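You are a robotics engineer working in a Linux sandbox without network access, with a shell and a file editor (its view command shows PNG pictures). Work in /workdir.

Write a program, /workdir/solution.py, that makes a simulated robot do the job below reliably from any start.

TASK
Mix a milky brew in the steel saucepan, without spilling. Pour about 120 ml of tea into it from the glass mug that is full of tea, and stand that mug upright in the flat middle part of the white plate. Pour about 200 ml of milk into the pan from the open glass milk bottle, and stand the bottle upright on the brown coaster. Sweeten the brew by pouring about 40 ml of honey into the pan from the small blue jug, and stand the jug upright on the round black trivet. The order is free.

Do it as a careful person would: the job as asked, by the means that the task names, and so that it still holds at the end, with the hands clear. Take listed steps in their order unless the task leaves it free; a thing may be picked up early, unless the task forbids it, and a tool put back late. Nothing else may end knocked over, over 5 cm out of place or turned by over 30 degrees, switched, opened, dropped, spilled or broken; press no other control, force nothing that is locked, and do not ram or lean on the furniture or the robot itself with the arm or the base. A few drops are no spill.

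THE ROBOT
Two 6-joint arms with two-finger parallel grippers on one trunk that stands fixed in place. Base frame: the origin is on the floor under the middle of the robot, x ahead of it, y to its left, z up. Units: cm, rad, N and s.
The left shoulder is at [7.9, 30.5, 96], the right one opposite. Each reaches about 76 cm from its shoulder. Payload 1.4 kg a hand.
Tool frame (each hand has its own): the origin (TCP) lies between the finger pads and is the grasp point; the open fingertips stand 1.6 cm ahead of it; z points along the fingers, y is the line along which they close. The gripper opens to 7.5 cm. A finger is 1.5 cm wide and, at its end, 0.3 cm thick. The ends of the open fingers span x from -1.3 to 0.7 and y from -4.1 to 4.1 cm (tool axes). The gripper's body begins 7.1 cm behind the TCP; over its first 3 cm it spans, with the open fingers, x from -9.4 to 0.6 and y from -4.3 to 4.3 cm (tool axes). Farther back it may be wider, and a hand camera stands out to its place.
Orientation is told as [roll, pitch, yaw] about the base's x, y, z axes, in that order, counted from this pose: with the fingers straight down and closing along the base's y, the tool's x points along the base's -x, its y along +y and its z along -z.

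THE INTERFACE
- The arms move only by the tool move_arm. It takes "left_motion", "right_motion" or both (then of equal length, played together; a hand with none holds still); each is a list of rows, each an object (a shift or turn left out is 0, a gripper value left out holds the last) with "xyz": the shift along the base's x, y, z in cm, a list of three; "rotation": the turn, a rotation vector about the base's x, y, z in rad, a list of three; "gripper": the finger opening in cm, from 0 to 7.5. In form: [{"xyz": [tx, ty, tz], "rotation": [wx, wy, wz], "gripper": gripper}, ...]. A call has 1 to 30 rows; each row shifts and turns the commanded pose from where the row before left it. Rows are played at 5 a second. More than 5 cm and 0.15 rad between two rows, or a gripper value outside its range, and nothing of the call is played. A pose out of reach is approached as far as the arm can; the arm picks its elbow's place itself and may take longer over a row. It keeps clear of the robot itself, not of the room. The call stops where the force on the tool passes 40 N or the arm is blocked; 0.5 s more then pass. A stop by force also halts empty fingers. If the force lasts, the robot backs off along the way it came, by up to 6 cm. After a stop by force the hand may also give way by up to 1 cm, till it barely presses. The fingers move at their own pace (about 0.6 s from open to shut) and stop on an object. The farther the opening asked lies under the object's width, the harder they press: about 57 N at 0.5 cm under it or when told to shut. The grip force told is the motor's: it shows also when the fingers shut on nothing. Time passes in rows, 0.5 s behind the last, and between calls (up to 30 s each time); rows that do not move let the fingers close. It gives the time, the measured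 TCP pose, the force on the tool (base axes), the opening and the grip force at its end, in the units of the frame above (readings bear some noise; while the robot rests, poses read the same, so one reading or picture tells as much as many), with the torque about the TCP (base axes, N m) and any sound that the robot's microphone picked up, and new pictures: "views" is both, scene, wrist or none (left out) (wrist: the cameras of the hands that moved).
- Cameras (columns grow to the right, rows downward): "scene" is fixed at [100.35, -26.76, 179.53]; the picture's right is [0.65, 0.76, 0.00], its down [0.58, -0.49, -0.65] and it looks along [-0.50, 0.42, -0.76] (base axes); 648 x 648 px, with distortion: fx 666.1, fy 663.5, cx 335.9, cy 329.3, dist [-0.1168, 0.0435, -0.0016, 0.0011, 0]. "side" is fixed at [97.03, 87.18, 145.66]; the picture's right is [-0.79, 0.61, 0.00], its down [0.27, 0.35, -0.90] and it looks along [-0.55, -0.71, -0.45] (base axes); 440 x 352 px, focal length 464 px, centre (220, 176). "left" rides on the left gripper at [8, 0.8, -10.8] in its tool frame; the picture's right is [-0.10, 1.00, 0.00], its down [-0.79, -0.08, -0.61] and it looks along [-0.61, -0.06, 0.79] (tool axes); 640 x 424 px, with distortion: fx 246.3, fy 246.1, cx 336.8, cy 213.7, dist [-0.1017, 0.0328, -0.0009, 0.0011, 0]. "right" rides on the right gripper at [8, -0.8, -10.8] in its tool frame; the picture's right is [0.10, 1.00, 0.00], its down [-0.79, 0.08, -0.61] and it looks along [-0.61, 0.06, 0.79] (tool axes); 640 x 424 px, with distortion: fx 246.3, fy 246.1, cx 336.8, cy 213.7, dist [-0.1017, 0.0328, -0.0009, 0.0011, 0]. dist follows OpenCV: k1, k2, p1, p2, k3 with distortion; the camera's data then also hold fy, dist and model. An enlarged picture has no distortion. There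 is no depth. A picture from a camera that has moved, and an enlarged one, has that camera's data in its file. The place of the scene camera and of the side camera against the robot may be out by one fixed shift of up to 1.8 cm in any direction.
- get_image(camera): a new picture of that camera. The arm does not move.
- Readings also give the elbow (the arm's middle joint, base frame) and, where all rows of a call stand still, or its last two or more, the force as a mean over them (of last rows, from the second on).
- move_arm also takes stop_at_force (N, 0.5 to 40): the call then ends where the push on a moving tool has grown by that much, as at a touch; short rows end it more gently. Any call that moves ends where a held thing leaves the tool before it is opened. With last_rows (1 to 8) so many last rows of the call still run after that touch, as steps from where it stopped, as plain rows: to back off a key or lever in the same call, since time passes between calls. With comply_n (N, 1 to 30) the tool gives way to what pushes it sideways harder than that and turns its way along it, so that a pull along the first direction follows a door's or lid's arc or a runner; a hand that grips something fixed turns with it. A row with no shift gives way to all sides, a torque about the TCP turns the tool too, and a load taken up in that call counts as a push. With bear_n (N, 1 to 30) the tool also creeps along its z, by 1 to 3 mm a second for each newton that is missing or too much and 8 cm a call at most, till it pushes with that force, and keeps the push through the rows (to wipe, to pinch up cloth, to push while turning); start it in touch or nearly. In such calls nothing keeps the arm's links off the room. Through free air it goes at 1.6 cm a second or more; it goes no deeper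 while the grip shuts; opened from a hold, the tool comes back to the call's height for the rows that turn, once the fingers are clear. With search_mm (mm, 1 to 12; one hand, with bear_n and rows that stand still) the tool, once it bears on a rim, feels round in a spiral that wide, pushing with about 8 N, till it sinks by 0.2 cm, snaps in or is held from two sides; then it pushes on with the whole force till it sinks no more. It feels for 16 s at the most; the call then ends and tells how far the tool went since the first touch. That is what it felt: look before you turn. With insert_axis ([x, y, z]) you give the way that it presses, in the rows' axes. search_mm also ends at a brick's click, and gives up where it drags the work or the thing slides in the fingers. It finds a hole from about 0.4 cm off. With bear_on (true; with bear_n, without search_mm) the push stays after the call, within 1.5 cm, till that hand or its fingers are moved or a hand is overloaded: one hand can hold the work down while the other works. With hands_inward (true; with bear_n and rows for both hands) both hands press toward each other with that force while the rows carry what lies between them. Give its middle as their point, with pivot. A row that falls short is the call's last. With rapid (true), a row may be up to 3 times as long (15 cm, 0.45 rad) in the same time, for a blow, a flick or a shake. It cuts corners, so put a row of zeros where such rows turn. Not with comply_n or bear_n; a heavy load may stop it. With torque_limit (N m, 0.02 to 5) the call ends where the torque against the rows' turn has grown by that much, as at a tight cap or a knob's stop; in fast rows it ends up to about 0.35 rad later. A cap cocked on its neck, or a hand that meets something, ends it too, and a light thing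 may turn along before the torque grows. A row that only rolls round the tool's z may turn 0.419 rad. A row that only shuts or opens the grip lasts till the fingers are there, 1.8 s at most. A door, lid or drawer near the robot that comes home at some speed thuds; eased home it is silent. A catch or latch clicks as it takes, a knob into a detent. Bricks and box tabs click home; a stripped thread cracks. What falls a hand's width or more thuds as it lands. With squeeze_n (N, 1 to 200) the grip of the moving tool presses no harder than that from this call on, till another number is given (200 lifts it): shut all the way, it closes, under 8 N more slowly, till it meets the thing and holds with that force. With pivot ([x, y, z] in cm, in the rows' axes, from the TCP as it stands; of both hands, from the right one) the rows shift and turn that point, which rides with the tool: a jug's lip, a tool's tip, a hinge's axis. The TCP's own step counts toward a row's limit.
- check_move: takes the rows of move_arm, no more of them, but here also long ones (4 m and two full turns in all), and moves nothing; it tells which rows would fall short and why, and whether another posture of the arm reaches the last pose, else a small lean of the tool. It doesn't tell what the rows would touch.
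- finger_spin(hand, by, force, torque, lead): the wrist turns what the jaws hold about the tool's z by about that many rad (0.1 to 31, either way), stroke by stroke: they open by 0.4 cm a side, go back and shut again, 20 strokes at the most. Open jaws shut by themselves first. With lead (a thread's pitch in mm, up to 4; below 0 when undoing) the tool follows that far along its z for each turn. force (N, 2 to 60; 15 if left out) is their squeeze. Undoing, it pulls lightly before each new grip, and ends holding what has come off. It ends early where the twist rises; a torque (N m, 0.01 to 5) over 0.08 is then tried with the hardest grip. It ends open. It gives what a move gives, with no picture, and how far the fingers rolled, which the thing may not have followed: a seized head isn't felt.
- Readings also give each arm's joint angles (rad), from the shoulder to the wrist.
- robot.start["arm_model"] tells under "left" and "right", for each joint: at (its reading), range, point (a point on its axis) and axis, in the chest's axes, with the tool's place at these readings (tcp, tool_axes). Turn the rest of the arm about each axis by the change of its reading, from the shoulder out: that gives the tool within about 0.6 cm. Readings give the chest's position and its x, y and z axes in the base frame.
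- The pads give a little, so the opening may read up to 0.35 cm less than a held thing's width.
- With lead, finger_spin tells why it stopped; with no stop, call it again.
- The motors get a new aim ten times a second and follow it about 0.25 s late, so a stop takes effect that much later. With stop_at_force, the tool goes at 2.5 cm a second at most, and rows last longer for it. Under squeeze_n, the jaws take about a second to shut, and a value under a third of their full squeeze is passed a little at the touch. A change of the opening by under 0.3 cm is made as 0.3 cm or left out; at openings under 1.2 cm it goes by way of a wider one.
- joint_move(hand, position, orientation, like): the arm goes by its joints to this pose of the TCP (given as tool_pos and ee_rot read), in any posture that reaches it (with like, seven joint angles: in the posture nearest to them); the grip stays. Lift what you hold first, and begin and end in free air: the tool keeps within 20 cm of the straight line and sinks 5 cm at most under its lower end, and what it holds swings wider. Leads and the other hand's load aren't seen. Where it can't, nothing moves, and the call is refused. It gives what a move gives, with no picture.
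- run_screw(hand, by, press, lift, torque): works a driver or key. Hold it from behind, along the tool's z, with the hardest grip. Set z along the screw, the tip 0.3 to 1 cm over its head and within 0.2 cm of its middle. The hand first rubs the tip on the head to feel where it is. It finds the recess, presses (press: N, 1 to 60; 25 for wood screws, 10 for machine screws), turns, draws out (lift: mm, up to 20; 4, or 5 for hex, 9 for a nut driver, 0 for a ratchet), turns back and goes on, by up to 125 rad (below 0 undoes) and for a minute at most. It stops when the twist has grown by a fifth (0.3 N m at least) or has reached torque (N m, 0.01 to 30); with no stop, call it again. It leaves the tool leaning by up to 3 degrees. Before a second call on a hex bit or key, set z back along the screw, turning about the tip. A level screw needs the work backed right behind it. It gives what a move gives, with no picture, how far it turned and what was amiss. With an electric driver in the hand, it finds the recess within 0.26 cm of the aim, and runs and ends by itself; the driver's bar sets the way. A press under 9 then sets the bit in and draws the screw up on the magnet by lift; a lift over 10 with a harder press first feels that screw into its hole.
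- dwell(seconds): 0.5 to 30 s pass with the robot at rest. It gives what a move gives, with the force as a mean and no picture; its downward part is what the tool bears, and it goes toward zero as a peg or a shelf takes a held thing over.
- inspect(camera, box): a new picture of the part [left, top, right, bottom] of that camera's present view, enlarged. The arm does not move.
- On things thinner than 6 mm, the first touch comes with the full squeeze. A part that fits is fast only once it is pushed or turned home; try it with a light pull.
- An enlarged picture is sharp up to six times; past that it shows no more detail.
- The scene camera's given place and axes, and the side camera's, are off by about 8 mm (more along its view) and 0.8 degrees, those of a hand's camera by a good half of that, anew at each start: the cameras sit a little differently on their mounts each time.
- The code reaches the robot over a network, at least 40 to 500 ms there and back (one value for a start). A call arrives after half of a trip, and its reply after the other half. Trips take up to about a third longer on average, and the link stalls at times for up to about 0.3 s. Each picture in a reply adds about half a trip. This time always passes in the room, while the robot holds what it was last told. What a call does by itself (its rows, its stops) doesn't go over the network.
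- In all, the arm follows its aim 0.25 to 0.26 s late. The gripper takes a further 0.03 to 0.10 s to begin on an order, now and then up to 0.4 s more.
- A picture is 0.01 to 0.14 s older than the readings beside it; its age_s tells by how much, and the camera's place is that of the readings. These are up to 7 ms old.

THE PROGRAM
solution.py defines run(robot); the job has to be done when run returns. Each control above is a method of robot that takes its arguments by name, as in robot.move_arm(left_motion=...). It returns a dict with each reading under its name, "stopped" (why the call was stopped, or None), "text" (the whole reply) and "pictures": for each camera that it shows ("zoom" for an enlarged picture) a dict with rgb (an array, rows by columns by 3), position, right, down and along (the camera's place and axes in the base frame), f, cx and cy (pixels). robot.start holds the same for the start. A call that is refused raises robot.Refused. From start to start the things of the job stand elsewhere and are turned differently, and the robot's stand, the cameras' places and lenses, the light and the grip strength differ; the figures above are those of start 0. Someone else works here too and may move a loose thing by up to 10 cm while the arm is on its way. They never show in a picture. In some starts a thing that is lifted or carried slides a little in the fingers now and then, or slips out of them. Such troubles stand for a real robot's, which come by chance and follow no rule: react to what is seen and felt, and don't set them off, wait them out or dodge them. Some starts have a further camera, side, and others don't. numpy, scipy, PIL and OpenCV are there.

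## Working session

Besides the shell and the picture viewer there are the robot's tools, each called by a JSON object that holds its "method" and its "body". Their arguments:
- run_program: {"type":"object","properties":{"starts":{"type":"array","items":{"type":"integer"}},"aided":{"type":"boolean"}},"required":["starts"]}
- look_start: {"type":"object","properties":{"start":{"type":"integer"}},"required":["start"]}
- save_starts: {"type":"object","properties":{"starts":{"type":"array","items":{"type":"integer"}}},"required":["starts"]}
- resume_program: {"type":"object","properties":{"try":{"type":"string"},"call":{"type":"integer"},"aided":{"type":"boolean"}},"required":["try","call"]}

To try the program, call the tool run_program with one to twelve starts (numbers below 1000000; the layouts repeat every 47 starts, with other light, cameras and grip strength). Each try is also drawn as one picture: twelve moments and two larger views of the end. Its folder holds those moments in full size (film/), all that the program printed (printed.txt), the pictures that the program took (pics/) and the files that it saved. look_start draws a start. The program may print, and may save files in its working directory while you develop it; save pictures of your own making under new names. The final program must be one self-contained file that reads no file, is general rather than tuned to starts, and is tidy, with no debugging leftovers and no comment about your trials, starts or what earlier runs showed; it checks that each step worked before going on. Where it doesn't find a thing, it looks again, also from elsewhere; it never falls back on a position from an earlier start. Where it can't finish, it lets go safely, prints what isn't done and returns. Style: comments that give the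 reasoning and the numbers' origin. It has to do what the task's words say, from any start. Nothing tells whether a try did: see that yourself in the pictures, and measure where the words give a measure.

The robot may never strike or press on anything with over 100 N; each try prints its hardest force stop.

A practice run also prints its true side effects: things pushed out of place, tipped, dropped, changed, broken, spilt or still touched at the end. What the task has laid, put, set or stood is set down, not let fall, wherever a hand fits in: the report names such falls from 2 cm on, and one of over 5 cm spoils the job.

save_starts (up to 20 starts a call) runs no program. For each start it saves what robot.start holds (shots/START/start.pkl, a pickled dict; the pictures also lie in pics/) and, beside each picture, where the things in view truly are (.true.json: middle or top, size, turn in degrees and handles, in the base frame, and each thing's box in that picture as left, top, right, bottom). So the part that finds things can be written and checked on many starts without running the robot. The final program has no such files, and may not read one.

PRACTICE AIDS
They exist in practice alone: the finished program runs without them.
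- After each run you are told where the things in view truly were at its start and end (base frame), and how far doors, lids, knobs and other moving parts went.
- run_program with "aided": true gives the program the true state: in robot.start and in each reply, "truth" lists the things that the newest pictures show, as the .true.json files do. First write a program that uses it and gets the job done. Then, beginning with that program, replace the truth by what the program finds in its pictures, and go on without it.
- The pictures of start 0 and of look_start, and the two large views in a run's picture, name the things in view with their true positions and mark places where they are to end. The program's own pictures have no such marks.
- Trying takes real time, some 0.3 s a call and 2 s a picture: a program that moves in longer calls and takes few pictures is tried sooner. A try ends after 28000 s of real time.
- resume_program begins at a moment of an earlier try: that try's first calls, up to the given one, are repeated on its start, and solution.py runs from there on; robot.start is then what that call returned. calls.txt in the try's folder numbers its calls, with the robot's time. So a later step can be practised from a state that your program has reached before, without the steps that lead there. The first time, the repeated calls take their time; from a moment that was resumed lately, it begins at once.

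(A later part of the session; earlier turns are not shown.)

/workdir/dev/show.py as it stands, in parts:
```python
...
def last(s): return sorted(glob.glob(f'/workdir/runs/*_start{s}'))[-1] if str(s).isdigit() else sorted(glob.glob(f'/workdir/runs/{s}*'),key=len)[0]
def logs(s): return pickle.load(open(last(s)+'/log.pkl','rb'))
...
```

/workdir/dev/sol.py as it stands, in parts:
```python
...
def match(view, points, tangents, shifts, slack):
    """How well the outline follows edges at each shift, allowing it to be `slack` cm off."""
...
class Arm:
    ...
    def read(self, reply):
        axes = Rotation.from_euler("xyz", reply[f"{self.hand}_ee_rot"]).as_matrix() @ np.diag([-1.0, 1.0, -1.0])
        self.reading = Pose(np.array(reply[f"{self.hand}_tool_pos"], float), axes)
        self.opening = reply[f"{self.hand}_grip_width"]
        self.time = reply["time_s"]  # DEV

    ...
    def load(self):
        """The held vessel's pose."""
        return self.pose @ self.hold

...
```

{"method": "run_program", "body": {"starts": [18,30,31,33,36,39,43,44,45,46,51,52], "aided": true}}

```text
start 18: the program ran to its end; ended at 943 s after 468 calls; force stops 0; side effects: none; picture: runs/032_start18/film.png
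truly, at the start (base frame, cm): glass mug middle [56.1, 0.9, 96.1], turned -135.0 degrees; steel saucepan middle [62.0, 11.0, 96.2], turned -90.0 degrees; white plate top [50.7, -23.0, 90.8], turned 98.0 degrees; glass milk bottle middle [59.9, 39.3, 99.4], turned 17.0 degrees; coaster top [46.3, 48.9, 90.6], turned -105.0 degrees; milk jug middle [45.2, 17.8, 95.0], turned -103.0 degrees; trivet top [75.0, -3.0, 91.8], turned -90.0 degrees; white plate middle [50.7, -23.0, 91.0], turned 98.0 degrees; coaster middle [46.3, 48.9, 90.3], turned -105.0 degrees; teaspoon middle [50.0, -45.0, 90.7], turned 0.0 degrees; top drawer unit drawer middle [64.1, 20.0, 77.9], slid to 0.0 (shut 0.0, open 47.5); tea cupboard drawer middle [64.2, -42.5, 77.9], slid to 0.0 (shut 0.0, open 47.5); tea strainer middle [71.5, -30.0, 92.4], turned 82.0 degrees; second drawer unit drawer middle [64.1, 20.0, 63.5], slid to 0.0 (shut 0.0, open 47.5)
truly, at the end (base frame, cm): glass mug middle [49.1, -22.4, 96.9], turned 153.0 degrees; steel saucepan middle [62.0, 11.0, 96.2], turned -90.0 degrees; white plate top [50.7, -23.0, 90.8], turned 98.0 degrees; glass milk bottle middle [47.1, 48.8, 100.0], turned 37.0 degrees; coaster top [46.6, 49.0, 90.6], turned -106.0 degrees; milk jug middle [74.5, -4.8, 96.8], turned 26.0 degrees; trivet top [75.0, -3.0, 91.8], turned -90.0 degrees; coaster middle [46.6, 49.0, 90.3], turned -106.0 degrees; teaspoon middle [50.0, -45.0, 90.7], turned 0.0 degrees
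truly, parts that move: top drawer unit drawer slides from 0 (shut) to 475 (open) mm: 0 at the start, 0 to 0 on the way, 0 at the end; tea cupboard drawer slides from 0 (shut) to 475 (open) mm: 0 at the start, 0 to 0 on the way, 0 at the end; second drawer unit drawer slides from 0 (shut) to 475 (open) mm: 0 at the start, 0 to 0 on the way, 0 at the end; cooktop plus key slides from 0 (shut) to 2 (open) mm: -0 at the start, -0 to -0 on the way, -0 at the end; cooktop minus key slides from 0 (shut) to 2 (open) mm: -0 at the start, -0 to -0 on the way, -0 at the end; cooktop power key slides from 0 (shut) to 2 (open) mm: -0 at the start, -0 to -0 on the way, -0 at the end; pan cupboard drawer slides from 0 (shut) to 475 (open) mm: 0 at the start, 0 to 0 on the way, 0 at the end
jug top 83.0; Trouble: the mug has slid in the fingers
mug 205 -> 118 bias 1.7; Trouble: the bottle slipped out of the left hand
bottle 336 -> 205 bias 4.5; t 939 calls 468

start 30: the program ran to its end; ended at 638 s after 378 calls; force stops 0; side effects: none; picture: runs/032_start30/film.png
truly, at the start (base frame, cm): glass mug middle [51.1, 10.9, 96.1], turned -135.0 degrees; steel saucepan middle [57.0, 21.0, 96.2], turned -90.0 degrees; white plate top [45.4, -15.8, 90.8], turned -32.0 degrees; glass milk bottle middle [55.8, 55.3, 99.4], turned 155.0 degrees; coaster top [40.2, 49.7, 90.6], turned 166.0 degrees; milk jug middle [41.4, 20.3, 95.0], turned -110.0 degrees; trivet top [70.0, 7.0, 91.8], turned -90.0 degrees; coaster middle [40.2, 49.7, 90.3], turned 166.0 degrees; teaspoon middle [45.0, -35.0, 90.7], turned 0.0 degrees; white plate middle [45.4, -15.8, 91.0], turned -32.0 degrees; tea cupboard drawer middle [59.2, -32.5, 77.9], slid to 0.0 (shut 0.0,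 open 47.5); top drawer unit drawer middle [59.1, 30.0, 77.9], slid to 0.0 (shut 0.0, open 47.5); tea strainer middle [66.5, -20.0, 92.4], turned 82.0 degrees; second drawer unit drawer middle [59.1, 30.0, 63.5], slid to 0.0 (shut 0.0, open 47.5); ginger slice middle [69.8, -44.2, 91.7], turned -90.0 degrees; ginger slice middle [68.2, -48.7, 91.7], turned -43.0 degrees
truly, at the end (base frame, cm): glass mug middle [45.0, -15.8, 96.9], turned 149.0 degrees; steel saucepan middle [57.0, 21.0, 96.2], turned -90.0 degrees; white plate top [45.4, -15.8, 90.8], turned -32.0 degrees; glass milk bottle middle [40.2, 50.0, 100.0], turned -138.0 degrees; milk jug middle [68.6, 7.7, 96.8], turned -11.0 degrees; trivet top [70.0, 7.0, 91.8], turned -90.0 degrees; coaster middle [40.3, 49.7, 90.3], turned 167.0 degrees; teaspoon middle [45.0, -35.0, 90.7], turned 0.0 degrees
truly, parts that move: tea cupboard drawer slides from 0 (shut) to 475 (open) mm: 0 at the start, 0 to 0 on the way, 0 at the end; top drawer unit drawer slides from 0 (shut) to 475 (open) mm: 0 at the start, 0 to 0 on the way, 0 at the end; second drawer unit drawer slides from 0 (shut) to 475 (open) mm: 0 at the start, 0 to 0 on the way, 0 at the end; cooktop plus key slides from 0 (shut) to 2 (open) mm: -0 at the start, -0 to -0 on the way, -0 at the end; cooktop minus key slides from 0 (shut) to 2 (open) mm: -0 at the start, -0 to -0 on the way, -0 at the end
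jug top 84.8; mug 204 -> 115 bias 2.3; bottle 344 -> 200 bias 3.5; t 636 calls 378

start 31: the program ran to its end; ended at 620 s after 411 calls; force stops 0; side effects: none; picture: runs/032_start31/film.png
truly, at the start (base frame, cm): glass mug middle [51.1, 10.9, 96.1], turned -135.0 degrees; steel saucepan middle [57.0, 21.0, 96.2], turned -90.0 degrees; white plate top [47.9, -14.5, 90.8], turned -178.0 degrees; glass milk bottle middle [53.0, 52.3, 99.4], turned 87.0 degrees; coaster top [40.3, 56.6, 90.6], turned 101.0 degrees; milk jug middle [41.4, 20.3, 95.0], turned -110.0 degrees; trivet top [70.0, 7.0, 91.8], turned -90.0 degrees; teaspoon middle [45.0, -35.0, 90.7], turned 0.0 degrees; coaster middle [40.3, 56.6, 90.3], turned 101.0 degrees; white plate middle [47.9, -14.5, 91.0], turned -178.0 degrees; tea cupboard drawer middle [59.2, -32.5, 77.9], slid to 0.0 (shut 0.0, open 47.5); top drawer unit drawer middle [59.1, 30.0, 77.9], slid to 0.0 (shut 0.0, open 47.5); tea strainer middle [66.5, -20.0, 92.4], turned 82.0 degrees; second drawer unit drawer middle [59.1, 30.0, 63.5], slid to 0.0 (shut 0.0, open 47.5); ginger slice middle [69.8, -44.2, 91.7], turned -90.0 degrees; ginger slice middle [68.2, -48.7, 91.7], turned -43.0 degrees
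truly, at the end (base frame, cm): glass mug middle [46.3, -12.5, 96.9], turned 150.0 degrees; steel saucepan middle [56.9, 21.6, 96.2], turned -87.0 degrees; white plate top [47.9, -14.5, 90.8], turned -178.0 degrees; glass milk bottle middle [40.5, 56.8, 100.0], turned 89.0 degrees; coaster top [40.5, 56.9, 90.6], turned 101.0 degrees; milk jug middle [72.6, 5.2, 96.8], turned -72.0 degrees; trivet top [70.0, 7.0, 91.8], turned -90.0 degrees; coaster middle [40.5, 56.9, 90.3], turned 101.0 degrees; teaspoon middle [45.0, -35.0, 90.7], turned 0.0 degrees
truly, parts that move: tea cupboard drawer slides from 0 (shut) to 475 (open) mm: 0 at the start, 0 to 0 on the way, 0 at the end; top drawer unit drawer slides from 0 (shut) to 475 (open) mm: 0 at the start, 0 to 0 on the way, 0 at the end; second drawer unit drawer slides from 0 (shut) to 475 (open) mm: 0 at the start, 0 to 0 on the way, 0 at the end; cooktop plus key slides from 0 (shut) to 2 (open) mm: -0 at the start, -0 to -0 on the way, -0 at the end; cooktop minus key slides from 0 (shut) to 2 (open) mm: -0 at the start, -0 to -0 on the way, -0 at the end
jug top 83.2; mug 210 -> 116 bias 3.8; bottle 339 -> 196 bias 3.8; t 617 calls 411

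start 33: the program ran to its end; ended at 590 s after 373 calls; force stops 0; side effects: none; picture: runs/032_start33/film.png
truly, at the start (base frame, cm): glass mug middle [51.1, 10.9, 96.1], turned -135.0 degrees; steel saucepan middle [57.0, 21.0, 96.2], turned -90.0 degrees; white plate top [45.4, -13.4, 90.8], turned 103.0 degrees; glass milk bottle middle [56.7, 56.5, 99.4], turned -25.0 degrees; coaster top [41.0, 62.5, 90.6], turned 31.0 degrees; milk jug middle [40.1, 27.9, 95.0], turned -116.0 degrees; trivet top [70.0, 7.0, 91.8], turned -90.0 degrees; teaspoon middle [45.0, -35.0, 90.7], turned 0.0 degrees; white plate middle [45.4, -13.4, 91.0], turned 103.0 degrees; coaster middle [41.0, 62.5, 90.3], turned 31.0 degrees; tea cupboard drawer middle [59.2, -32.5, 77.9], slid to 0.0 (shut 0.0, open 47.5); tea strainer middle [66.5, -20.0, 92.4], turned 82.0 degrees; ginger slice middle [69.8, -44.2, 91.7], turned -90.0 degrees; ginger slice middle [68.2, -48.7, 91.7], turned -43.0 degrees
truly, at the end (base frame, cm): glass mug middle [44.3, -12.6, 96.9], turned 151.0 degrees; steel saucepan middle [57.0, 21.0, 96.2], turned -90.0 degrees; white plate top [45.4, -13.4, 90.8], turned 103.0 degrees; glass milk bottle middle [41.7, 62.7, 100.0], turned -1.0 degrees; coaster top [41.1, 62.6, 90.6], turned 31.0 degrees; milk jug middle [70.5, 3.4, 96.8], turned 6.0 degrees; coaster middle [41.1, 62.6, 90.3], turned 31.0 degrees; teaspoon middle [45.0, -35.0, 90.7], turned 0.0 degrees
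truly, parts that move: tea cupboard drawer slides from 0 (shut) to 475 (open) mm: 0 at the start, 0 to 0 on the way, 0 at the end; top drawer unit drawer slides from 0 (shut) to 475 (open) mm: 0 at the start, 0 to 0 on the way, 0 at the end; second drawer unit drawer slides from 0 (shut) to 475 (open) mm: 0 at the start, 0 to 0 on the way, 0 at the end; cooktop plus key slides from 0 (shut) to 2 (open) mm: -0 at the start, -0 to -0 on the way, -0 at the end; cooktop minus key slides from 0 (shut) to 2 (open) mm: -0 at the start, -0 to -0 on the way, -0 at the end; cooktop power key slides from 0 (shut) to 2 (open) mm: -0 at the start, -0 to -0 on the way, -0 at the end
jug top 81.1; mug 209 -> 113 bias 3.9; bottle 348 -> 187 bias 3.3; t 589 calls 373

start 36: the program ran to its end; ended at 641 s after 435 calls; force stops 0; side effects: none; picture: runs/032_start36/film.png
truly, at the start (base frame, cm): glass mug middle [51.1, -4.1, 96.1], turned -135.0 degrees; steel saucepan middle [57.0, 6.0, 96.2], turned -90.0 degrees; white plate top [46.9, -29.5, 90.8], turned 91.0 degrees; glass milk bottle middle [57.6, 36.7, 99.4], turned -135.0 degrees; coaster top [39.4, 28.0, 90.6], turned -97.0 degrees; milk jug middle [40.2, 7.8, 95.0], turned 0.0 degrees; trivet top [70.0, -8.0, 91.8], turned -90.0 degrees; coaster middle [39.4, 28.0, 90.3], turned -97.0 degrees; white plate middle [46.9, -29.5, 91.0], turned 91.0 degrees; teaspoon middle [45.0, -50.0, 90.7], turned 0.0 degrees; top drawer unit drawer middle [59.1, 15.0, 77.9], slid to 0.0 (shut 0.0, open 47.5); tea cupboard drawer middle [59.2, -47.5, 77.9], slid to 0.0 (shut 0.0, open 47.5); tea strainer middle [66.5, -35.0, 92.4], turned 82.0 degrees; second drawer unit drawer middle [59.1, 15.0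, 63.5], slid to 0.0 (shut 0.0, open 47.5)
truly, at the end (base frame, cm): glass mug middle [45.9, -30.1, 96.9], turned -163.0 degrees; steel saucepan middle [57.2, 5.9, 96.2], turned -89.0 degrees; white plate top [46.9, -29.5, 90.8], turned 91.0 degrees; glass milk bottle middle [39.9, 28.4, 100.0], turned -160.0 degrees; coaster top [39.9, 27.9, 90.6], turned -96.0 degrees; milk jug middle [69.1, -9.2, 96.8], turned -119.0 degrees; trivet top [70.0, -8.0, 91.8], turned -90.0 degrees; coaster middle [39.9, 27.9, 90.3], turned -96.0 degrees; teaspoon middle [45.0, -50.0, 90.7], turned 0.0 degrees; white plate middle [46.9, -29.5, 91.0], turned 91.0 degrees
truly, parts that move: top drawer unit drawer slides from 0 (shut) to 475 (open) mm: 0 at the start, 0 to 0 on the way, 0 at the end; tea cupboard drawer slides from 0 (shut) to 475 (open) mm: 0 at the start, 0 to 0 on the way, 0 at the end; second drawer unit drawer slides from 0 (shut) to 475 (open) mm: 0 at the start, 0 to 0 on the way, 0 at the end; cooktop plus key slides from 0 (shut) to 2 (open) mm: -0 at the start, -0 to -0 on the way, -0 at the end; cooktop minus key slides from 0 (shut) to 2 (open) mm: -0 at the start, -0 to -0 on the way, -0 at the end; cooktop power key slides from 0 (shut) to 2 (open) mm: -0 at the start, -0 to -0 on the way, -0 at the end
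jug top 81.1; mug 206 -> 110 bias 3.2; bottle 338 -> 199 bias 3.7; t 640 calls 435

start 39: the program ran to its end; ended at 740 s after 467 calls; force stops 0; side effects: none; picture: runs/032_start39/film.png
truly, at the start (base frame, cm): glass mug middle [46.1, -29.1, 96.1], turned -135.0 degrees; steel saucepan middle [52.0, -19.0, 96.2], turned -90.0 degrees; white plate top [39.4, -54.3, 90.8], turned 20.0 degrees; glass milk bottle middle [52.5, 9.3, 99.4], turned 168.0 degrees; coaster top [34.7, 20.6, 90.6], turned -166.0 degrees; milk jug middle [36.4, -19.7, 95.0], turned -110.0 degrees; trivet top [72.4, -24.9, 91.8], turned -178.0 degrees; coaster middle [34.7, 20.6, 90.3], turned -166.0 degrees; white plate middle [39.4, -54.3, 91.0], turned 20.0 degrees; cooktop plus key middle [62.8, 32.6, 95.8], slid to -0.0 (shut 0.0, open 0.2); cooktop minus key middle [62.8, 37.7, 95.8], slid to -0.0 (shut 0.0, open 0.2); teaspoon middle [40.0, -75.0, 90.7], turned 0.0 degrees; cooktop power key middle [62.8, 51.1, 95.8], slid to -0.0 (shut 0.0, open 0.2); pan cupboard drawer middle [54.2, 52.5, 77.9], slid to 0.0 (shut 0.0, open 47.5); tea strainer middle [61.5, -60.0, 92.4], turned 82.0 degrees
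truly, at the end (base frame, cm): glass mug middle [38.3, -54.1, 96.9], turned 173.0 degrees; steel saucepan middle [53.2, -19.1, 96.2], turned -84.0 degrees; white plate top [39.4, -54.3, 90.8], turned 20.0 degrees; glass milk bottle middle [35.2, 20.6, 100.0], turned -179.0 degrees; coaster top [34.8, 20.7, 90.6], turned -166.0 degrees; milk jug middle [74.1, -25.7, 96.8], turned -37.0 degrees; trivet top [72.4, -24.9, 91.8], turned -177.0 degrees; white plate middle [39.4, -54.3, 91.0], turned 20.0 degrees; coaster middle [34.8, 20.7, 90.3], turned -166.0 degrees; teaspoon middle [40.0, -75.0, 90.7], turned 0.0 degrees
truly, parts that move: cooktop plus key slides from 0 (shut) to 2 (open) mm: -0 at the start, -0 to -0 on the way, -0 at the end; cooktop minus key slides from 0 (shut) to 2 (open) mm: -0 at the start, -0 to -0 on the way, -0 at the end; cooktop power key slides from 0 (shut) to 2 (open) mm: -0 at the start, -0 to -0 on the way, -0 at the end; pan cupboard drawer slides from 0 (shut) to 475 (open) mm: 0 at the start, 0 to 0 on the way, 0 at the end; top drawer unit drawer slides from 0 (shut) to 475 (open) mm: 0 at the start, 0 to 0 on the way, 0 at the end; second drawer unit drawer slides from 0 (shut) to 475 (open) mm: 0 at the start, 0 to 0 on the way, 0 at the end; tea cupboard drawer slides from 0 (shut) to 475 (open) mm: 0 at the start, 0 to 0 on the way, 0 at the end
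jug top 79.5; Trouble: the mug has slid too far in the fingers, and is to be taken anew
mug 202 -> 112 bias 3.4; bottle 348 -> 196 bias 3.4; t 736 calls 467

start 43: the program ran to its end; ended at 640 s after 363 calls; force stops 0; side effects: none; picture: runs/032_start43/film.png
truly, at the start (base frame, cm): glass mug middle [51.1, 10.9, 96.1], turned -135.0 degrees; steel saucepan middle [57.0, 21.0, 96.2], turned -90.0 degrees; white plate top [44.5, -15.4, 90.8], turned -72.0 degrees; glass milk bottle middle [54.4, 50.2, 99.4], turned 9.0 degrees; coaster top [40.2, 53.9, 90.6], turned -66.0 degrees; milk jug middle [39.5, 27.3, 95.0], turned 78.0 degrees; trivet top [70.0, 7.0, 91.8], turned -90.0 degrees; teaspoon middle [45.0, -35.0, 90.7], turned 0.0 degrees; coaster middle [40.2, 53.9, 90.3], turned -66.0 degrees; white plate middle [44.5, -15.4, 91.0], turned -72.0 degrees; tea cupboard drawer middle [59.2, -32.5, 77.9], slid to 0.0 (shut 0.0, open 47.5); top drawer unit drawer middle [59.1, 30.0, 77.9], slid to 0.0 (shut 0.0, open 47.5); tea strainer middle [66.5, -20.0, 92.4], turned 82.0 degrees; second drawer unit drawer middle [59.1, 30.0, 63.5], slid to 0.0 (shut 0.0, open 47.5); ginger slice middle [69.8, -44.2, 91.7], turned -90.0 degrees; ginger slice middle [68.2, -48.7, 91.7], turned -43.0 degrees
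truly, at the end (base frame, cm): glass mug middle [43.3, -14.9, 96.9], turned 161.0 degrees; steel saucepan middle [56.5, 22.0, 96.2], turned -88.0 degrees; glass milk bottle middle [41.5, 54.3, 100.0], turned -34.0 degrees; coaster top [40.4, 54.0, 90.6], turned -66.0 degrees; milk jug middle [71.0, 6.3, 96.8], turned -39.0 degrees; trivet top [70.0, 7.0, 91.8], turned -90.0 degrees; coaster middle [40.4, 54.0, 90.3], turned -66.0 degrees; teaspoon middle [45.0, -35.0, 90.7], turned 0.0 degrees
truly, parts that move: tea cupboard drawer slides from 0 (shut) to 475 (open) mm: 0 at the start, 0 to 0 on the way, 0 at the end; top drawer unit drawer slides from 0 (shut) to 475 (open) mm: 0 at the start, 0 to 0 on the way, 0 at the end; second drawer unit drawer slides from 0 (shut) to 475 (open) mm: 0 at the start, 0 to 0 on the way, 0 at the end; cooktop plus key slides from 0 (shut) to 2 (open) mm: -0 at the start, -0 to -0 on the way, -0 at the end; cooktop minus key slides from 0 (shut) to 2 (open) mm: -0 at the start, -0 to -0 on the way, -0 at the end
jug top 80.0; mug 207 -> 116 bias 2.2; Trouble: not where it was: pan
Trouble: the left hand has lost sight of the bottle
bottle 348 -> 199 bias 3.1; t 638 calls 363

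start 44: the program ran to its end; ended at 682 s after 438 calls; force stops 0; side effects: none; picture: runs/032_start44/film.png
truly, at the start (base frame, cm): glass mug middle [56.1, 5.9, 96.1], turned -135.0 degrees; steel saucepan middle [62.0, 16.0, 96.2], turned -90.0 degrees; white plate top [52.1, -16.4, 90.8], turned -9.0 degrees; glass milk bottle middle [59.5, 49.5, 99.4], turned -53.0 degrees; coaster top [46.9, 48.4, 90.6], turned -76.0 degrees; milk jug middle [44.1, 24.2, 95.0], turned -71.0 degrees; trivet top [75.0, 2.0, 91.8], turned -90.0 degrees; teaspoon middle [50.0, -40.0, 90.7], turned 0.0 degrees; white plate middle [52.1, -16.4, 91.0], turned -9.0 degrees; coaster middle [46.9, 48.4, 90.3], turned -76.0 degrees; top drawer unit drawer middle [64.1, 25.0, 77.9], slid to 0.0 (shut 0.0, open 47.5); tea cupboard drawer middle [64.2, -37.5, 77.9], slid to 0.0 (shut 0.0, open 47.5); tea strainer middle [71.5, -25.0, 92.4], turned 82.0 degrees; second drawer unit drawer middle [64.1, 25.0, 63.5], slid to 0.0 (shut 0.0, open 47.5)
truly, at the end (base frame, cm): glass mug middle [50.7, -15.8, 96.9], turned 155.0 degrees; steel saucepan middle [62.0, 16.0, 96.2], turned -90.0 degrees; white plate top [52.1, -16.4, 90.8], turned -9.0 degrees; glass milk bottle middle [47.1, 48.7, 100.0], turned 17.0 degrees; coaster top [47.0, 48.5, 90.6], turned -76.0 degrees; milk jug middle [74.8, -1.1, 96.8], turned 20.0 degrees; coaster middle [47.0, 48.5, 90.3], turned -76.0 degrees; teaspoon middle [50.0, -40.0, 90.7], turned 0.0 degrees
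truly, parts that move: top drawer unit drawer slides from 0 (shut) to 475 (open) mm: 0 at the start, 0 to 0 on the way, 0 at the end; tea cupboard drawer slides from 0 (shut) to 475 (open) mm: 0 at the start, 0 to 0 on the way, 0 at the end; second drawer unit drawer slides from 0 (shut) to 475 (open) mm: 0 at the start, 0 to 0 on the way, 0 at the end; cooktop plus key slides from 0 (shut) to 2 (open) mm: -0 at the start, -0 to -0 on the way, -0 at the end; cooktop minus key slides from 0 (shut) to 2 (open) mm: -0 at the start, -0 to -0 on the way, -0 at the end; cooktop power key slides from 0 (shut) to 2 (open) mm: -0 at the start, -0 to -0 on the way, -0 at the end; pan cupboard drawer slides from 0 (shut) to 475 (open) mm: 0 at the start, 0 to 0 on the way, 0 at the end
jug top 80.1; Trouble: the jug slipped out of the right hand
Trouble: the jug slipped out of the right hand
mug 205 -> 111 bias 3.6; bottle 343 -> 195 bias 3.4; t 681 calls 438

start 45: the program ran to its end; ended at 788 s after 395 calls; force stops 0; side effects: none; picture: runs/032_start45/film.png
truly, at the start (base frame, cm): glass mug middle [51.1, 5.9, 96.1], turned -135.0 degrees; steel saucepan middle [57.0, 16.0, 96.2], turned -90.0 degrees; white plate top [46.1, -20.5, 90.8], turned -160.0 degrees; glass milk bottle middle [58.2, 42.7, 99.4], turned 155.0 degrees; coaster top [38.9, 54.7, 90.6], turned 0.0 degrees; milk jug middle [39.7, 20.1, 95.0], turned -169.0 degrees; trivet top [70.0, 2.0, 91.8], turned -90.0 degrees; white plate middle [46.1, -20.5, 91.0], turned -160.0 degrees; teaspoon middle [45.0, -40.0, 90.7], turned 0.0 degrees; coaster middle [38.9, 54.7, 90.3], turned 0.0 degrees; tea cupboard drawer middle [59.2, -37.5, 77.9], slid to 0.0 (shut 0.0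, open 47.5); top drawer unit drawer middle [59.1, 25.0, 77.9], slid to 0.0 (shut 0.0, open 47.5); tea strainer middle [66.5, -25.0, 92.4], turned 82.0 degrees; second drawer unit drawer middle [59.1, 25.0, 63.5], slid to 0.0 (shut 0.0, open 47.5); ginger slice middle [69.8, -49.2, 91.7], turned -90.0 degrees; ginger slice middle [68.2, -53.7, 91.7], turned -43.0 degrees
truly, at the end (base frame, cm): glass mug middle [45.3, -20.0, 96.9], turned 140.0 degrees; steel saucepan middle [57.0, 16.0, 96.2], turned -90.0 degrees; white plate top [46.1, -20.5, 90.8], turned -160.0 degrees; glass milk bottle middle [39.3, 54.6, 100.0], turned -172.0 degrees; coaster top [39.0, 54.8, 90.6], turned -1.0 degrees; milk jug middle [68.1, -2.9, 96.8], turned -120.0 degrees; trivet top [70.0, 2.0, 91.8], turned -90.0 degrees; coaster middle [39.0, 54.8, 90.3], turned -1.0 degrees; teaspoon middle [45.0, -40.0, 90.7], turned 0.0 degrees
truly, parts that move: tea cupboard drawer slides from 0 (shut) to 475 (open) mm: 0 at the start, 0 to 0 on the way, 0 at the end; top drawer unit drawer slides from 0 (shut) to 475 (open) mm: 0 at the start, 0 to 0 on the way, 0 at the end; second drawer unit drawer slides from 0 (shut) to 475 (open) mm: 0 at the start, 0 to 0 on the way, 0 at the end; cooktop plus key slides from 0 (shut) to 2 (open) mm: -0 at the start, -0 to -0 on the way, -0 at the end; cooktop minus key slides from 0 (shut) to 2 (open) mm: -0 at the start, -0 to -0 on the way, -0 at the end; cooktop power key slides from 0 (shut) to 2 (open) mm: -0 at the start, -0 to -0 on the way, -0 at the end
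jug top 79.0; mug 205 -> 117 bias 1.5; bottle 347 -> 199 bias 7.3; t 786 calls 395

start 46: the program ran to its end; ended at 696 s after 389 calls; force stops 0; side effects: none; picture: runs/032_start46/film.png
truly, at the start (base frame, cm): glass mug middle [51.1, -24.1, 96.1], turned -135.0 degrees; steel saucepan middle [57.0, -14.0, 96.2], turned -90.0 degrees; white plate top [49.9, -45.5, 90.8], turned 89.0 degrees; glass milk bottle middle [48.3, 25.0, 99.4], turned 74.0 degrees; coaster top [41.6, 12.7, 90.6], turned 160.0 degrees; milk jug middle [39.8, -10.0, 95.0], turned -102.0 degrees; trivet top [70.0, -28.0, 91.8], turned -90.0 degrees; coaster middle [41.6, 12.7, 90.3], turned 160.0 degrees; white plate middle [49.9, -45.5, 91.0], turned 89.0 degrees; cooktop plus key middle [67.8, 37.6, 95.8], slid to -0.0 (shut 0.0, open 0.2); top drawer unit drawer middle [59.1, -5.0, 77.9], slid to 0.0 (shut 0.0, open 47.5); trivet middle [70.0, -28.0, 90.9], turned -90.0 degrees; pan cupboard drawer middle [59.2, 57.5, 77.9], slid to 0.0 (shut 0.0, open 47.5); tea strainer middle [66.5, -55.0, 92.4], turned 82.0 degrees; teaspoon middle [45.0, -70.0, 90.7], turned 0.0 degrees
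truly, at the end (base frame, cm): glass mug middle [48.3, -45.8, 96.9], turned -179.0 degrees; steel saucepan middle [57.0, -14.0, 96.2], turned -90.0 degrees; white plate top [49.9, -45.5, 90.8], turned 89.0 degrees; glass milk bottle middle [41.6, 12.3, 100.0], turned -13.0 degrees; coaster top [41.9, 12.6, 90.6], turned 160.0 degrees; milk jug middle [70.8, -27.0, 96.8], turned 30.0 degrees; trivet top [70.0, -28.0, 91.8], turned -90.0 degrees; white plate middle [49.9, -45.5, 91.0], turned 89.0 degrees; teaspoon middle [45.0, -70.0, 90.7], turned 0.0 degrees
truly, parts that move: cooktop plus key slides from 0 (shut) to 2 (open) mm: -0 at the start, -0 to -0 on the way, -0 at the end; top drawer unit drawer slides from 0 (shut) to 475 (open) mm: 0 at the start, 0 to 0 on the way, 0 at the end; pan cupboard drawer slides from 0 (shut) to 475 (open) mm: 0 at the start, 0 to 0 on the way, 0 at the end; second drawer unit drawer slides from 0 (shut) to 475 (open) mm: 0 at the start, 0 to 0 on the way, 0 at the end; cooktop minus key slides from 0 (shut) to 2 (open) mm: -0 at the start, -0 to -0 on the way, -0 at the end; cooktop power key slides from 0 (shut) to 2 (open) mm: -0 at the start, -0 to -0 on the way, -0 at the end
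jug top 81.8; mug 207 -> 112 bias 2.4; bottle 347 -> 223 bias 5.9; t 694 calls 389

start 51: the program ran to its end; ended at 649 s after 399 calls; force stops 0; side effects: none; picture: runs/032_start51/film.png
truly, at the start (base frame, cm): glass mug middle [56.1, 10.9, 96.1], turned -135.0 degrees; steel saucepan middle [62.0, 21.0, 96.2], turned -90.0 degrees; white plate top [54.0, -12.3, 90.8], turned -3.0 degrees; glass milk bottle middle [60.0, 58.2, 99.4], turned 71.0 degrees; coaster top [45.4, 49.4, 90.6], turned -102.0 degrees; milk jug middle [44.3, 31.1, 95.0], turned 115.0 degrees; trivet top [75.0, 7.0, 91.8], turned -90.0 degrees; teaspoon middle [50.0, -35.0, 90.7], turned 0.0 degrees; coaster middle [45.4, 49.4, 90.3], turned -102.0 degrees; white plate middle [54.0, -12.3, 91.0], turned -3.0 degrees; tea cupboard drawer middle [64.2, -32.5, 77.9], slid to 0.0 (shut 0.0, open 47.5); top drawer unit drawer middle [64.1, 30.0, 77.9], slid to 0.0 (shut 0.0, open 47.5); second drawer unit drawer middle [64.1, 30.0, 63.5], slid to 0.0 (shut 0.0, open 47.5); tea strainer middle [71.5, -20.0, 92.4], turned 82.0 degrees
truly, at the end (base frame, cm): glass mug middle [53.0, -11.7, 96.9], turned 145.0 degrees; steel saucepan middle [62.0, 21.0, 96.2], turned -90.0 degrees; white plate top [54.0, -12.3, 90.8], turned -3.0 degrees; glass milk bottle middle [46.0, 49.5, 100.0], turned 0.0 degrees; milk jug middle [74.2, 3.7, 96.8], turned 41.0 degrees; trivet top [75.0, 7.0, 91.8], turned -90.0 degrees; coaster middle [45.5, 49.5, 90.3], turned -103.0 degrees; teaspoon middle [50.0, -35.0, 90.7], turned 0.0 degrees
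truly, parts that move: tea cupboard drawer slides from 0 (shut) to 475 (open) mm: 0 at the start, 0 to 0 on the way, 0 at the end; top drawer unit drawer slides from 0 (shut) to 475 (open) mm: 0 at the start, 0 to 0 on the way, 0 at the end; second drawer unit drawer slides from 0 (shut) to 475 (open) mm: 0 at the start, 0 to 0 on the way, 0 at the end; cooktop plus key slides from 0 (shut) to 2 (open) mm: -0 at the start, -0 to -0 on the way, -0 at the end; cooktop minus key slides from 0 (shut) to 2 (open) mm: -0 at the start, -0 to -0 on the way, -0 at the end
jug top 78.8; mug 210 -> 116 bias 1.5; bottle 346 -> 215 bias 6.0; t 648 calls 399

start 52: the program ran to its end; ended at 673 s after 430 calls; force stops 0; side effects: none; picture: runs/032_start52/film.png
truly, at the start (base frame, cm): glass mug middle [51.1, -4.1, 96.1], turned -135.0 degrees; steel saucepan middle [57.0, 6.0, 96.2], turned -90.0 degrees; white plate top [45.4, -28.2, 90.8], turned -142.0 degrees; glass milk bottle middle [47.3, 45.2, 99.4], turned -62.0 degrees; coaster top [40.3, 23.1, 90.6], turned -100.0 degrees; milk jug middle [41.4, 5.3, 95.0], turned -110.0 degrees; trivet top [70.0, -8.0, 91.8], turned -90.0 degrees; coaster middle [40.3, 23.1, 90.3], turned -100.0 degrees; white plate middle [45.4, -28.2, 91.0], turned -142.0 degrees; teaspoon middle [45.0, -50.0, 90.7], turned 0.0 degrees; tea cupboard drawer middle [59.2, -47.5, 77.9], slid to 0.0 (shut 0.0, open 47.5); top drawer unit drawer middle [59.1, 15.0, 77.9], slid to 0.0 (shut 0.0, open 47.5); tea strainer middle [66.5, -35.0, 92.4], turned 82.0 degrees; second drawer unit drawer middle [59.1, 15.0, 63.5], slid to 0.0 (shut 0.0, open 47.5)
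truly, at the end (base frame, cm): glass mug middle [45.0, -29.1, 96.9], turned -102.0 degrees; steel saucepan middle [57.3, 5.9, 96.2], turned -89.0 degrees; white plate top [45.4, -28.2, 90.8], turned -142.0 degrees; glass milk bottle middle [40.5, 22.8, 100.0], turned -77.0 degrees; coaster top [40.9, 22.9, 90.6], turned -100.0 degrees; milk jug middle [71.7, -7.5, 96.8], turned 13.0 degrees; trivet top [70.0, -8.0, 91.8], turned -90.0 degrees; teaspoon middle [45.0, -50.0, 90.7], turned 0.0 degrees; coaster middle [40.9, 22.9, 90.3], turned -100.0 degrees; white plate middle [45.4, -28.2, 91.0], turned -142.0 degrees
truly, parts that move: tea cupboard drawer slides from 0 (shut) to 475 (open) mm: 0 at the start, 0 to 0 on the way, 0 at the end; top drawer unit drawer slides from 0 (shut) to 475 (open) mm: 0 at the start, 0 to 0 on the way, 0 at the end; second drawer unit drawer slides from 0 (shut) to 475 (open) mm: 0 at the start, 0 to 0 on the way, 0 at the end; cooktop plus key slides from 0 (shut) to 2 (open) mm: -0 at the start, -0 to -0 on the way, -0 at the end; cooktop minus key slides from 0 (shut) to 2 (open) mm: -0 at the start, -0 to -0 on the way, -0 at the end; cooktop power key slides from 0 (shut) to 2 (open) mm: -0 at the start, -0 to -0 on the way, -0 at the end; pan cupboard drawer slides from 0 (shut) to 475 (open) mm: 0 at the start, 0 to 0 on the way, 0 at the end
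jug top 79.8; mug 205 -> 114 bias 1.1; bottle 333 -> 193 bias 3.7; t 671 calls 430
```

```bash
cd /workdir/dev; export OMP_NUM_THREADS=1 OPENBLAS_NUM_THREADS=1; cat > t65.py <<'E'
from show import *
import re
for run in sorted(glob.glob(f'/workdir/runs/{sys.argv[1]}_start*')):
    L,V=pickle.load(open(f'{run}/log.pkl','rb'));last={}
    lines=open(f'{run}/out.txt').read().split('\n')
    def ctx(i):
        out=[];
        for l in lines:
            m=re.match(r'   #(\d+)',l)
            if m and int(m[1])>i: break
            if re.match(r'(errand|shut|pour|put|top|gauge|down|amber|Trouble|aim|load shift)',l): out.append(l[:26])
        return out[-2:]
    for i,(k,kw,r) in enumerate(L,1):
        for t in r.get('truth') or []:
            n=t['name']
            if n not in('steel saucepan','white plate','trivet'): continue
            c=np.array(t.get('centre',t.get('top')),float)[:2]
            if n in last and np.linalg.norm(c-last[n][0])>0.12:
                print(run.split('/')[-1],n,last[n][1],i,k,c-last[n][0],ctx(i))
            last[n]=(c,i)
E
python3 t65.py 032
```

```text
032_start31 steel saucepan 219 220 move_arm [0.  0.6] ['load shift [-0.67 -0.27 -0', 'down [ 0.06 -0.39 -0.15] [']
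032_start39 steel saucepan 236 237 move_arm [ 0.6 -0.1] ['errand mug 1.36 right 6.0 ', 'aim [ 0.54  1.08 -1.28] [-']
032_start39 steel saucepan 242 243 move_arm [0.2 0. ] ['errand mug 1.36 right 6.0 ', 'aim [ 0.54  1.08 -1.28] [-']
032_start43 steel saucepan 152 153 move_arm [-0.4  0.2] ['put jug [70.67  7.13 91.8 ', 'load shift [ 0.42 -0.56 -0']
032_start43 steel saucepan 160 161 move_arm [-0.9  0.9] ['load shift [ 0.42 -0.56 -0', 'down [ 0.01 -0.14 -0.13] [']
032_start43 steel saucepan 183 184 move_arm [ 0.8 -0.1] ['errand mug 1.39 left 6.0 T', 'aim [ 1.07 -0.53 -0.2 ] [-']
```

```bash
cd /workdir/dev; export OMP_NUM_THREADS=1 OPENBLAS_NUM_THREADS=1; ctx(){ awk -v a=$2 -v b=$3 '/^   #/{n=substr($1,2)+0} n>=a&&n<=b' ../runs/$1/out.txt | cut -c1-140; echo; }; ctx 032_start31 205 224; ctx 032_start39 226 252; ctx 032_start43 144 190; python3 - <<'E'
from show import *
for run in ('032_start36','032_start52'):
    L,V=logs(run);last=None
    for i,(k,kw,r) in enumerate(L,1):
        for t in r.get('truth') or []:
            if t['name']=='steel saucepan':
                c=(t['centre'][:2],t['yaw'])
                if c!=last: print(run,i,c)
                last=c
E
```

```text
   #205 t=294.7 left n=9 [ 70.33   8.11 103.63] F [ 8.7 -2.4 -1. ] w 6.12 51.8 
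hold jug [0.06 0.09 0.02] [-0.1  -0.33  0.2 ] [0.68 0.53] 6.12
plumb held None
load side [-0.65  0.73 -0.51] [-6.38 10.58] [-8.21  8.65] 0.93
load shift [-0.67 -0.27 -0.07]
   #210 t=297.0 left n=4 [ 70.73   8.36 105.33] F [-7.6  0.2 -3.7] w 6.12 51.9 
   #211 t=300.2 left n=13 [ 71.71   7.42 100.66] F [-5.4  2.  -0.7] w 6.1 51.9 
   #212 t=301.6 left n=4 [ 71.85   7.17 100.78] F [ 8.6 -0.9 -1.2] w 6.1 51.7 
   #213 t=303.0 left n=4 [ 71.82   7.15 100.75] F [ 6.5 -1.2 -1.6] w 6.1 51.2 
   #214 t=304.4 left n=4 [ 71.09   7.07 100.77] F [-4.5  1.  -1.2] w 6.1 52.3 
   #215 t=305.9 left n=4 [ 71.5    6.96 100.89] F [ 5.3 -0.8 -2.3] w 6.1 51.8 
   #216 t=308.7 left n=10 [ 72.06   6.67 100.44] F [-8.6  1.9  0.7] w 6.1 51.6 
down [ 0.06 -0.39 -0.15] [-0.92  0.53] -3.0
   #217 t=311.3 left n=10 [ 72.18   6.67 100.63] F [ 1.7 -0.6  0.6] w 6.1 51.6 
   #218 t=312.7 left n=4 [ 72.18   6.66 100.54] F [1.3 0.1 0.3] w 7.5 0.1 
   #219 t=315.1 left n=9 [ 69.7    8.33 100.97] F [ 5.5 -3.2 -3.5] w 7.5 0.0 
travel (-0.3, 2.8, 2.0) 1
   #220 t=320.3 left n=23 [ 31.38  27.07 113.97] F [ 1.   0.6 -0.3] w 7.5 0.1 
   #221 t=324.5 left n=18 [ 12.79  50.01 100.52] F [0.4 0.4 0.6] w 7.5 0.0 
confirm jug scene [-0.49  1.44  0.  ] -0.054115258652689534 0.84
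doubt pan scene 0.9 [-0.5   0.59 -0.  ] 0.94
  found (array([-0.49,  0.6 ,  0.  ]), 3) 0.96
errand mug 1.42 left 6.0 True None

   #227 t=347.5 right n=4 [ 40.45 -33.76  98.7 ] F [-0.6 -1.2  2.1] w 7.52 0.1 
plumb [2.09 1.65 0.  ]
aim [ 0.54  1.08 -1.28] [-0.11  0.06] 1.922229700230071 0.61
   #230 t=350.4 right n=7 [ 42.4  -31.71  97.03] F [-0.4 -1.5  1.9] w 7.52 0.0 
home [ 0.13 -0.13  0.16] [0.03 0.23] 0.61
   #232 t=352.8 right n=7 [ 44.85 -29.71  95.88] F [-5.9  0.7 -0.9] w 7.52 0.1 
   #233 t=354.3 right n=4 [ 45.19 -29.79  96.2 ] F [-0.6 -0.9  0.4] w 7.52 0.2 
   #234 t=355.7 right n=4 [ 45.19 -29.78  96.23] F [-0.6 -0.3 -2.6] w 7.52 0.1 
   #235 t=357.2 right n=4 [ 45.21 -29.64  96.47] F [ 1.1 -1.  -0.8] w 7.52 0.1 
home [ 0.11 -0.03  0.05] [-0.24  0.3 ] 0.65
   #237 t=359.6 right n=7 [ 47.82 -27.74  96.49] F [-6.6 -0.7  0.7] w 7.52 0.0 
   #238 t=361.1 right n=4 [ 48.12 -27.65  96.5 ] F [-7.4 -1.   1.2] w 7.52 0.1 
   #239 t=362.6 right n=4 [ 48.27 -27.66  96.44] F [-6.4 -1.5  4.3] w 7.52 0.0 
   #240 t=364.1 right n=4 [ 48.41 -27.64  96.4 ] F [-4.1 -1.   7.4] w 7.52 0.3 
   #241 t=365.5 right n=4 [ 48.39 -27.72  96.36] F [-4.   0.2  6.5] w 7.52 0.1 
home [0.38 0.33 0.24] [0.1  0.06] 0.69
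   #243 t=367.4 right n=4 [ 48.62 -27.54  96.13] F [-7.8 -0.5  4.3] w 7.52 0.0 
   #244 t=368.9 right n=4 [ 48.19 -27.54  95.45] F [-4.7 -2.   4.1] w 7.52 0.1 
   #245 t=370.4 right n=4 [ 48.27 -27.56  95.51] F [-2.1 -0.8  4.2] w 7.52 0.0 
   #246 t=371.9 right n=4 [ 48.33 -27.55  95.55] F [-2.  -0.9  2.3] w 7.52 0.0 
   #247 t=373.4 right n=4 [ 48.3  -27.42  95.59] F [-2.2 -1.6  1. ] w 7.52 0.0 
   #248 t=375.0 right n=4 [ 48.3  -27.31  95.6 ] F [-2.3 -1.  -0.2] w 6.8 51.8 
shut mug 6.8
   #249 t=376.7 right n=4 [ 48.18 -27.31  95.5 ] F [-1.8 -0.6  0.9] w 7.52 0.0 
   #250 t=378.2 right n=4 [ 48.14 -27.17  95.48] F [-3.9 -1.8 -1. ] w 7.52 0.0 
   #251 t=379.7 right n=4 [ 48.1  -27.11  95.55] F [-3.3 -0.9 -1.4] w 7.52 0.1 
   #252 t=381.1 right n=4 [ 48.3  -27.1   95.79] F [-3.3 -1.1 -1.3] w 7.52 0.0 

   #145 t=240.8 left n=11 [ 69.51   8.5  102.41] F [-0.4  0.  -2.1] w 6.09 54.4 
   #148 t=243.4 left n=4 [ 69.42   8.57 102.67] F [ 9.1 -1.4 -2.1] w 6.09 55.0 
hold jug [-0.04  0.12  0.04] [ 0.75 -1.21  0.59] [0.62 0.49] 6.09
plumb held None
load scene [ 0.43 -0.33 -1.18] [-6.6   9.01] [-8.01  9.16] 0.82
load side [ 0.68  0.6  -0.29] [-7.03  8.39] [-8.01  9.16] 0.85
load shift [ 0.42 -0.56 -0.51]
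   #152 t=246.8 left n=5 [ 69.05   8.8  103.07] F [12.3 -3.3 -2. ] w 6.09 54.9 
   #153 t=250.2 left n=13 [70.    7.77 99.97] F [-4.9  1.9 -2.1] w 6.09 54.3 
   #154 t=251.7 left n=4 [69.72  7.77 99.95] F [-5.9  2.  -1.4] w 6.09 54.8 
   #155 t=253.3 left n=4 [70.    7.5  99.92] F [ 1.9  0.2 -1.3] w 6.09 54.9 
   #156 t=255.1 left n=4 [ 69.98   7.52 100.16] F [ 9.  -1.7 -2. ] w 6.09 54.8 
   #157 t=256.7 left n=4 [ 69.72   7.61 100.92] F [-3.7  0.9 -3. ] w 6.09 54.5 
   #158 t=259.4 left n=10 [70.16  7.47 99.83] F [-6.1  0.9  1.5] w 6.09 54.8 
down [ 0.01 -0.14 -0.13] [0.3  0.32] -2.1
   #159 t=261.9 left n=8 [70.26  7.43 99.92] F [ 2.1 -0.5  1. ] w 6.09 54.6 
   #160 t=263.6 left n=4 [ 70.16   7.46 100.16] F [-2.7  0.9 -0.4] w 7.49 0.0 
   #161 t=266.6 left n=11 [ 67.48   9.77 101.57] F [ 1.7 -0.7 -0.9] w 7.49 0.0 
travel (-0.2, 2.7, 0.8) 1
   #162 t=272.0 left n=23 [ 29.68  26.81 113.71] F [1.7 0.8 0.8] w 7.49 0.0 
   #163 t=276.4 left n=18 [ 11.19  49.64 100.17] F [0.6 0.2 2.4] w 7.49 0.1 
confirm jug scene [-0.32  0.42  0.  ] 10.363911726478165 0.82
doubt pan scene 0.72 [-0.71  0.62 -0.  ] 0.96
  found (array([-0.92,  1.12,  0.  ]), -3) 0.86
doubt mug scene 0.73 [-0.49  0.52  0.  ] 0.9
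  found (array([-1.8 ,  0.76,  0.  ]), -3) 0.75
errand mug 1.39 left 6.0 True None
   #168 t=288.0 left n=18 [ 29.33  26.93 113.54] F [-0.4  1.3 -2.8] w 7.49 0.1 
travel (0.2, 2.2, 5.0) 2
   #169 t=291.4 left n=13 [ 38.57  11.77 101.92] F [-2.   6.7 -3.3] w 7.49 0.1 
   #171 t=294.0 left n=6 [41.8   9.76 97.99] F [-2.7  1.9  0. ] w 7.49 0.0 
   #173 t=296.1 left n=4 [42.38  9.62 98.02] F [-2.   2.2  0.1] w 7.49 0.1 
plumb [-1.51  2.49  0.  ]
aim [ 1.07 -0.53 -0.2 ] [-0.15  0.28] 7.448086777935416 0.46
   #176 t=299.4 left n=6 [44.9   9.54 97.44] F [-3.7  1.6  0. ] w 7.49 0.1 
   #177 t=301.0 left n=4 [45.01  9.6  97.4 ] F [-1.5  0.9  0.6] w 7.49 0.0 
   #178 t=302.6 left n=4 [45.01  9.73 97.22] F [ 0.3 -2.1 -0.1] w 7.49 0.0 
   #179 t=304.2 left n=4 [44.92  9.68 97.17] F [ 4.1 -4.3  1.1] w 7.49 0.1 
home [-0.04 -0.19  0.14] [-0.77  1.3 ] 0.49
   #181 t=306.9 left n=7 [47.52 11.08 96.62] F [-4.4  1.8  0.5] w 7.49 0.1 
   #182 t=308.5 left n=4 [48.02 10.84 96.67] F [-3.3  4.5 -2.1] w 7.49 0.0 
home [ 0.29  0.07 -0.18] [-0.75  0.7 ] 0.43
   #184 t=311.1 left n=7 [51.23 12.19 95.64] F [-3.9  2.2 -3. ] w 7.49 0.1 
home [ 0.34  0.02 -0.16] [ 0.53 -0.52] 0.56
   #186 t=313.2 left n=4 [51.58 12.13 95.52] F [-3.8  1.7  0.2] w 7.49 0.2 
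   #187 t=315.2 left n=4 [51.76 12.15 95.6 ] F [-2.9  0.6  0.9] w 7.11 54.4 
shut mug 7.11
hold mug -0.03 [0.62 0.52] 7.11
   #189 t=317.8 left n=7 [51.84 12.14 95.72] F [ 1.  -1.7 -3.6] w 7.1 54.9 
   #190 t=320.7 left n=10 [47.96 10.77 97.77] F [-1.5  1.3 -7.3] w 7.1 54.7 
hold mug -0.03 [0.61 0.45] 7.1
hold mug -0.03 [0.61 0.46] 7.1
pour mug 2.02
travel (-0.5, 3.0, 13.1) 3

032_start36 1 ([57.0, 6.0], -90.0)
032_start36 201 ([57.1, 6.0], -90.0)
032_start36 205 ([57.1, 6.0], -89.0)
032_start36 209 ([57.1, 5.9], -89.0)
032_start36 210 ([57.2, 5.9], -89.0)
032_start52 1 ([57.0, 6.0], -90.0)
032_start52 239 ([57.1, 6.0], -89.0)
032_start52 243 ([57.2, 6.0], -89.0)
032_start52 244 ([57.2, 5.9], -89.0)
032_start52 248 ([57.3, 5.9], -89.0)
```

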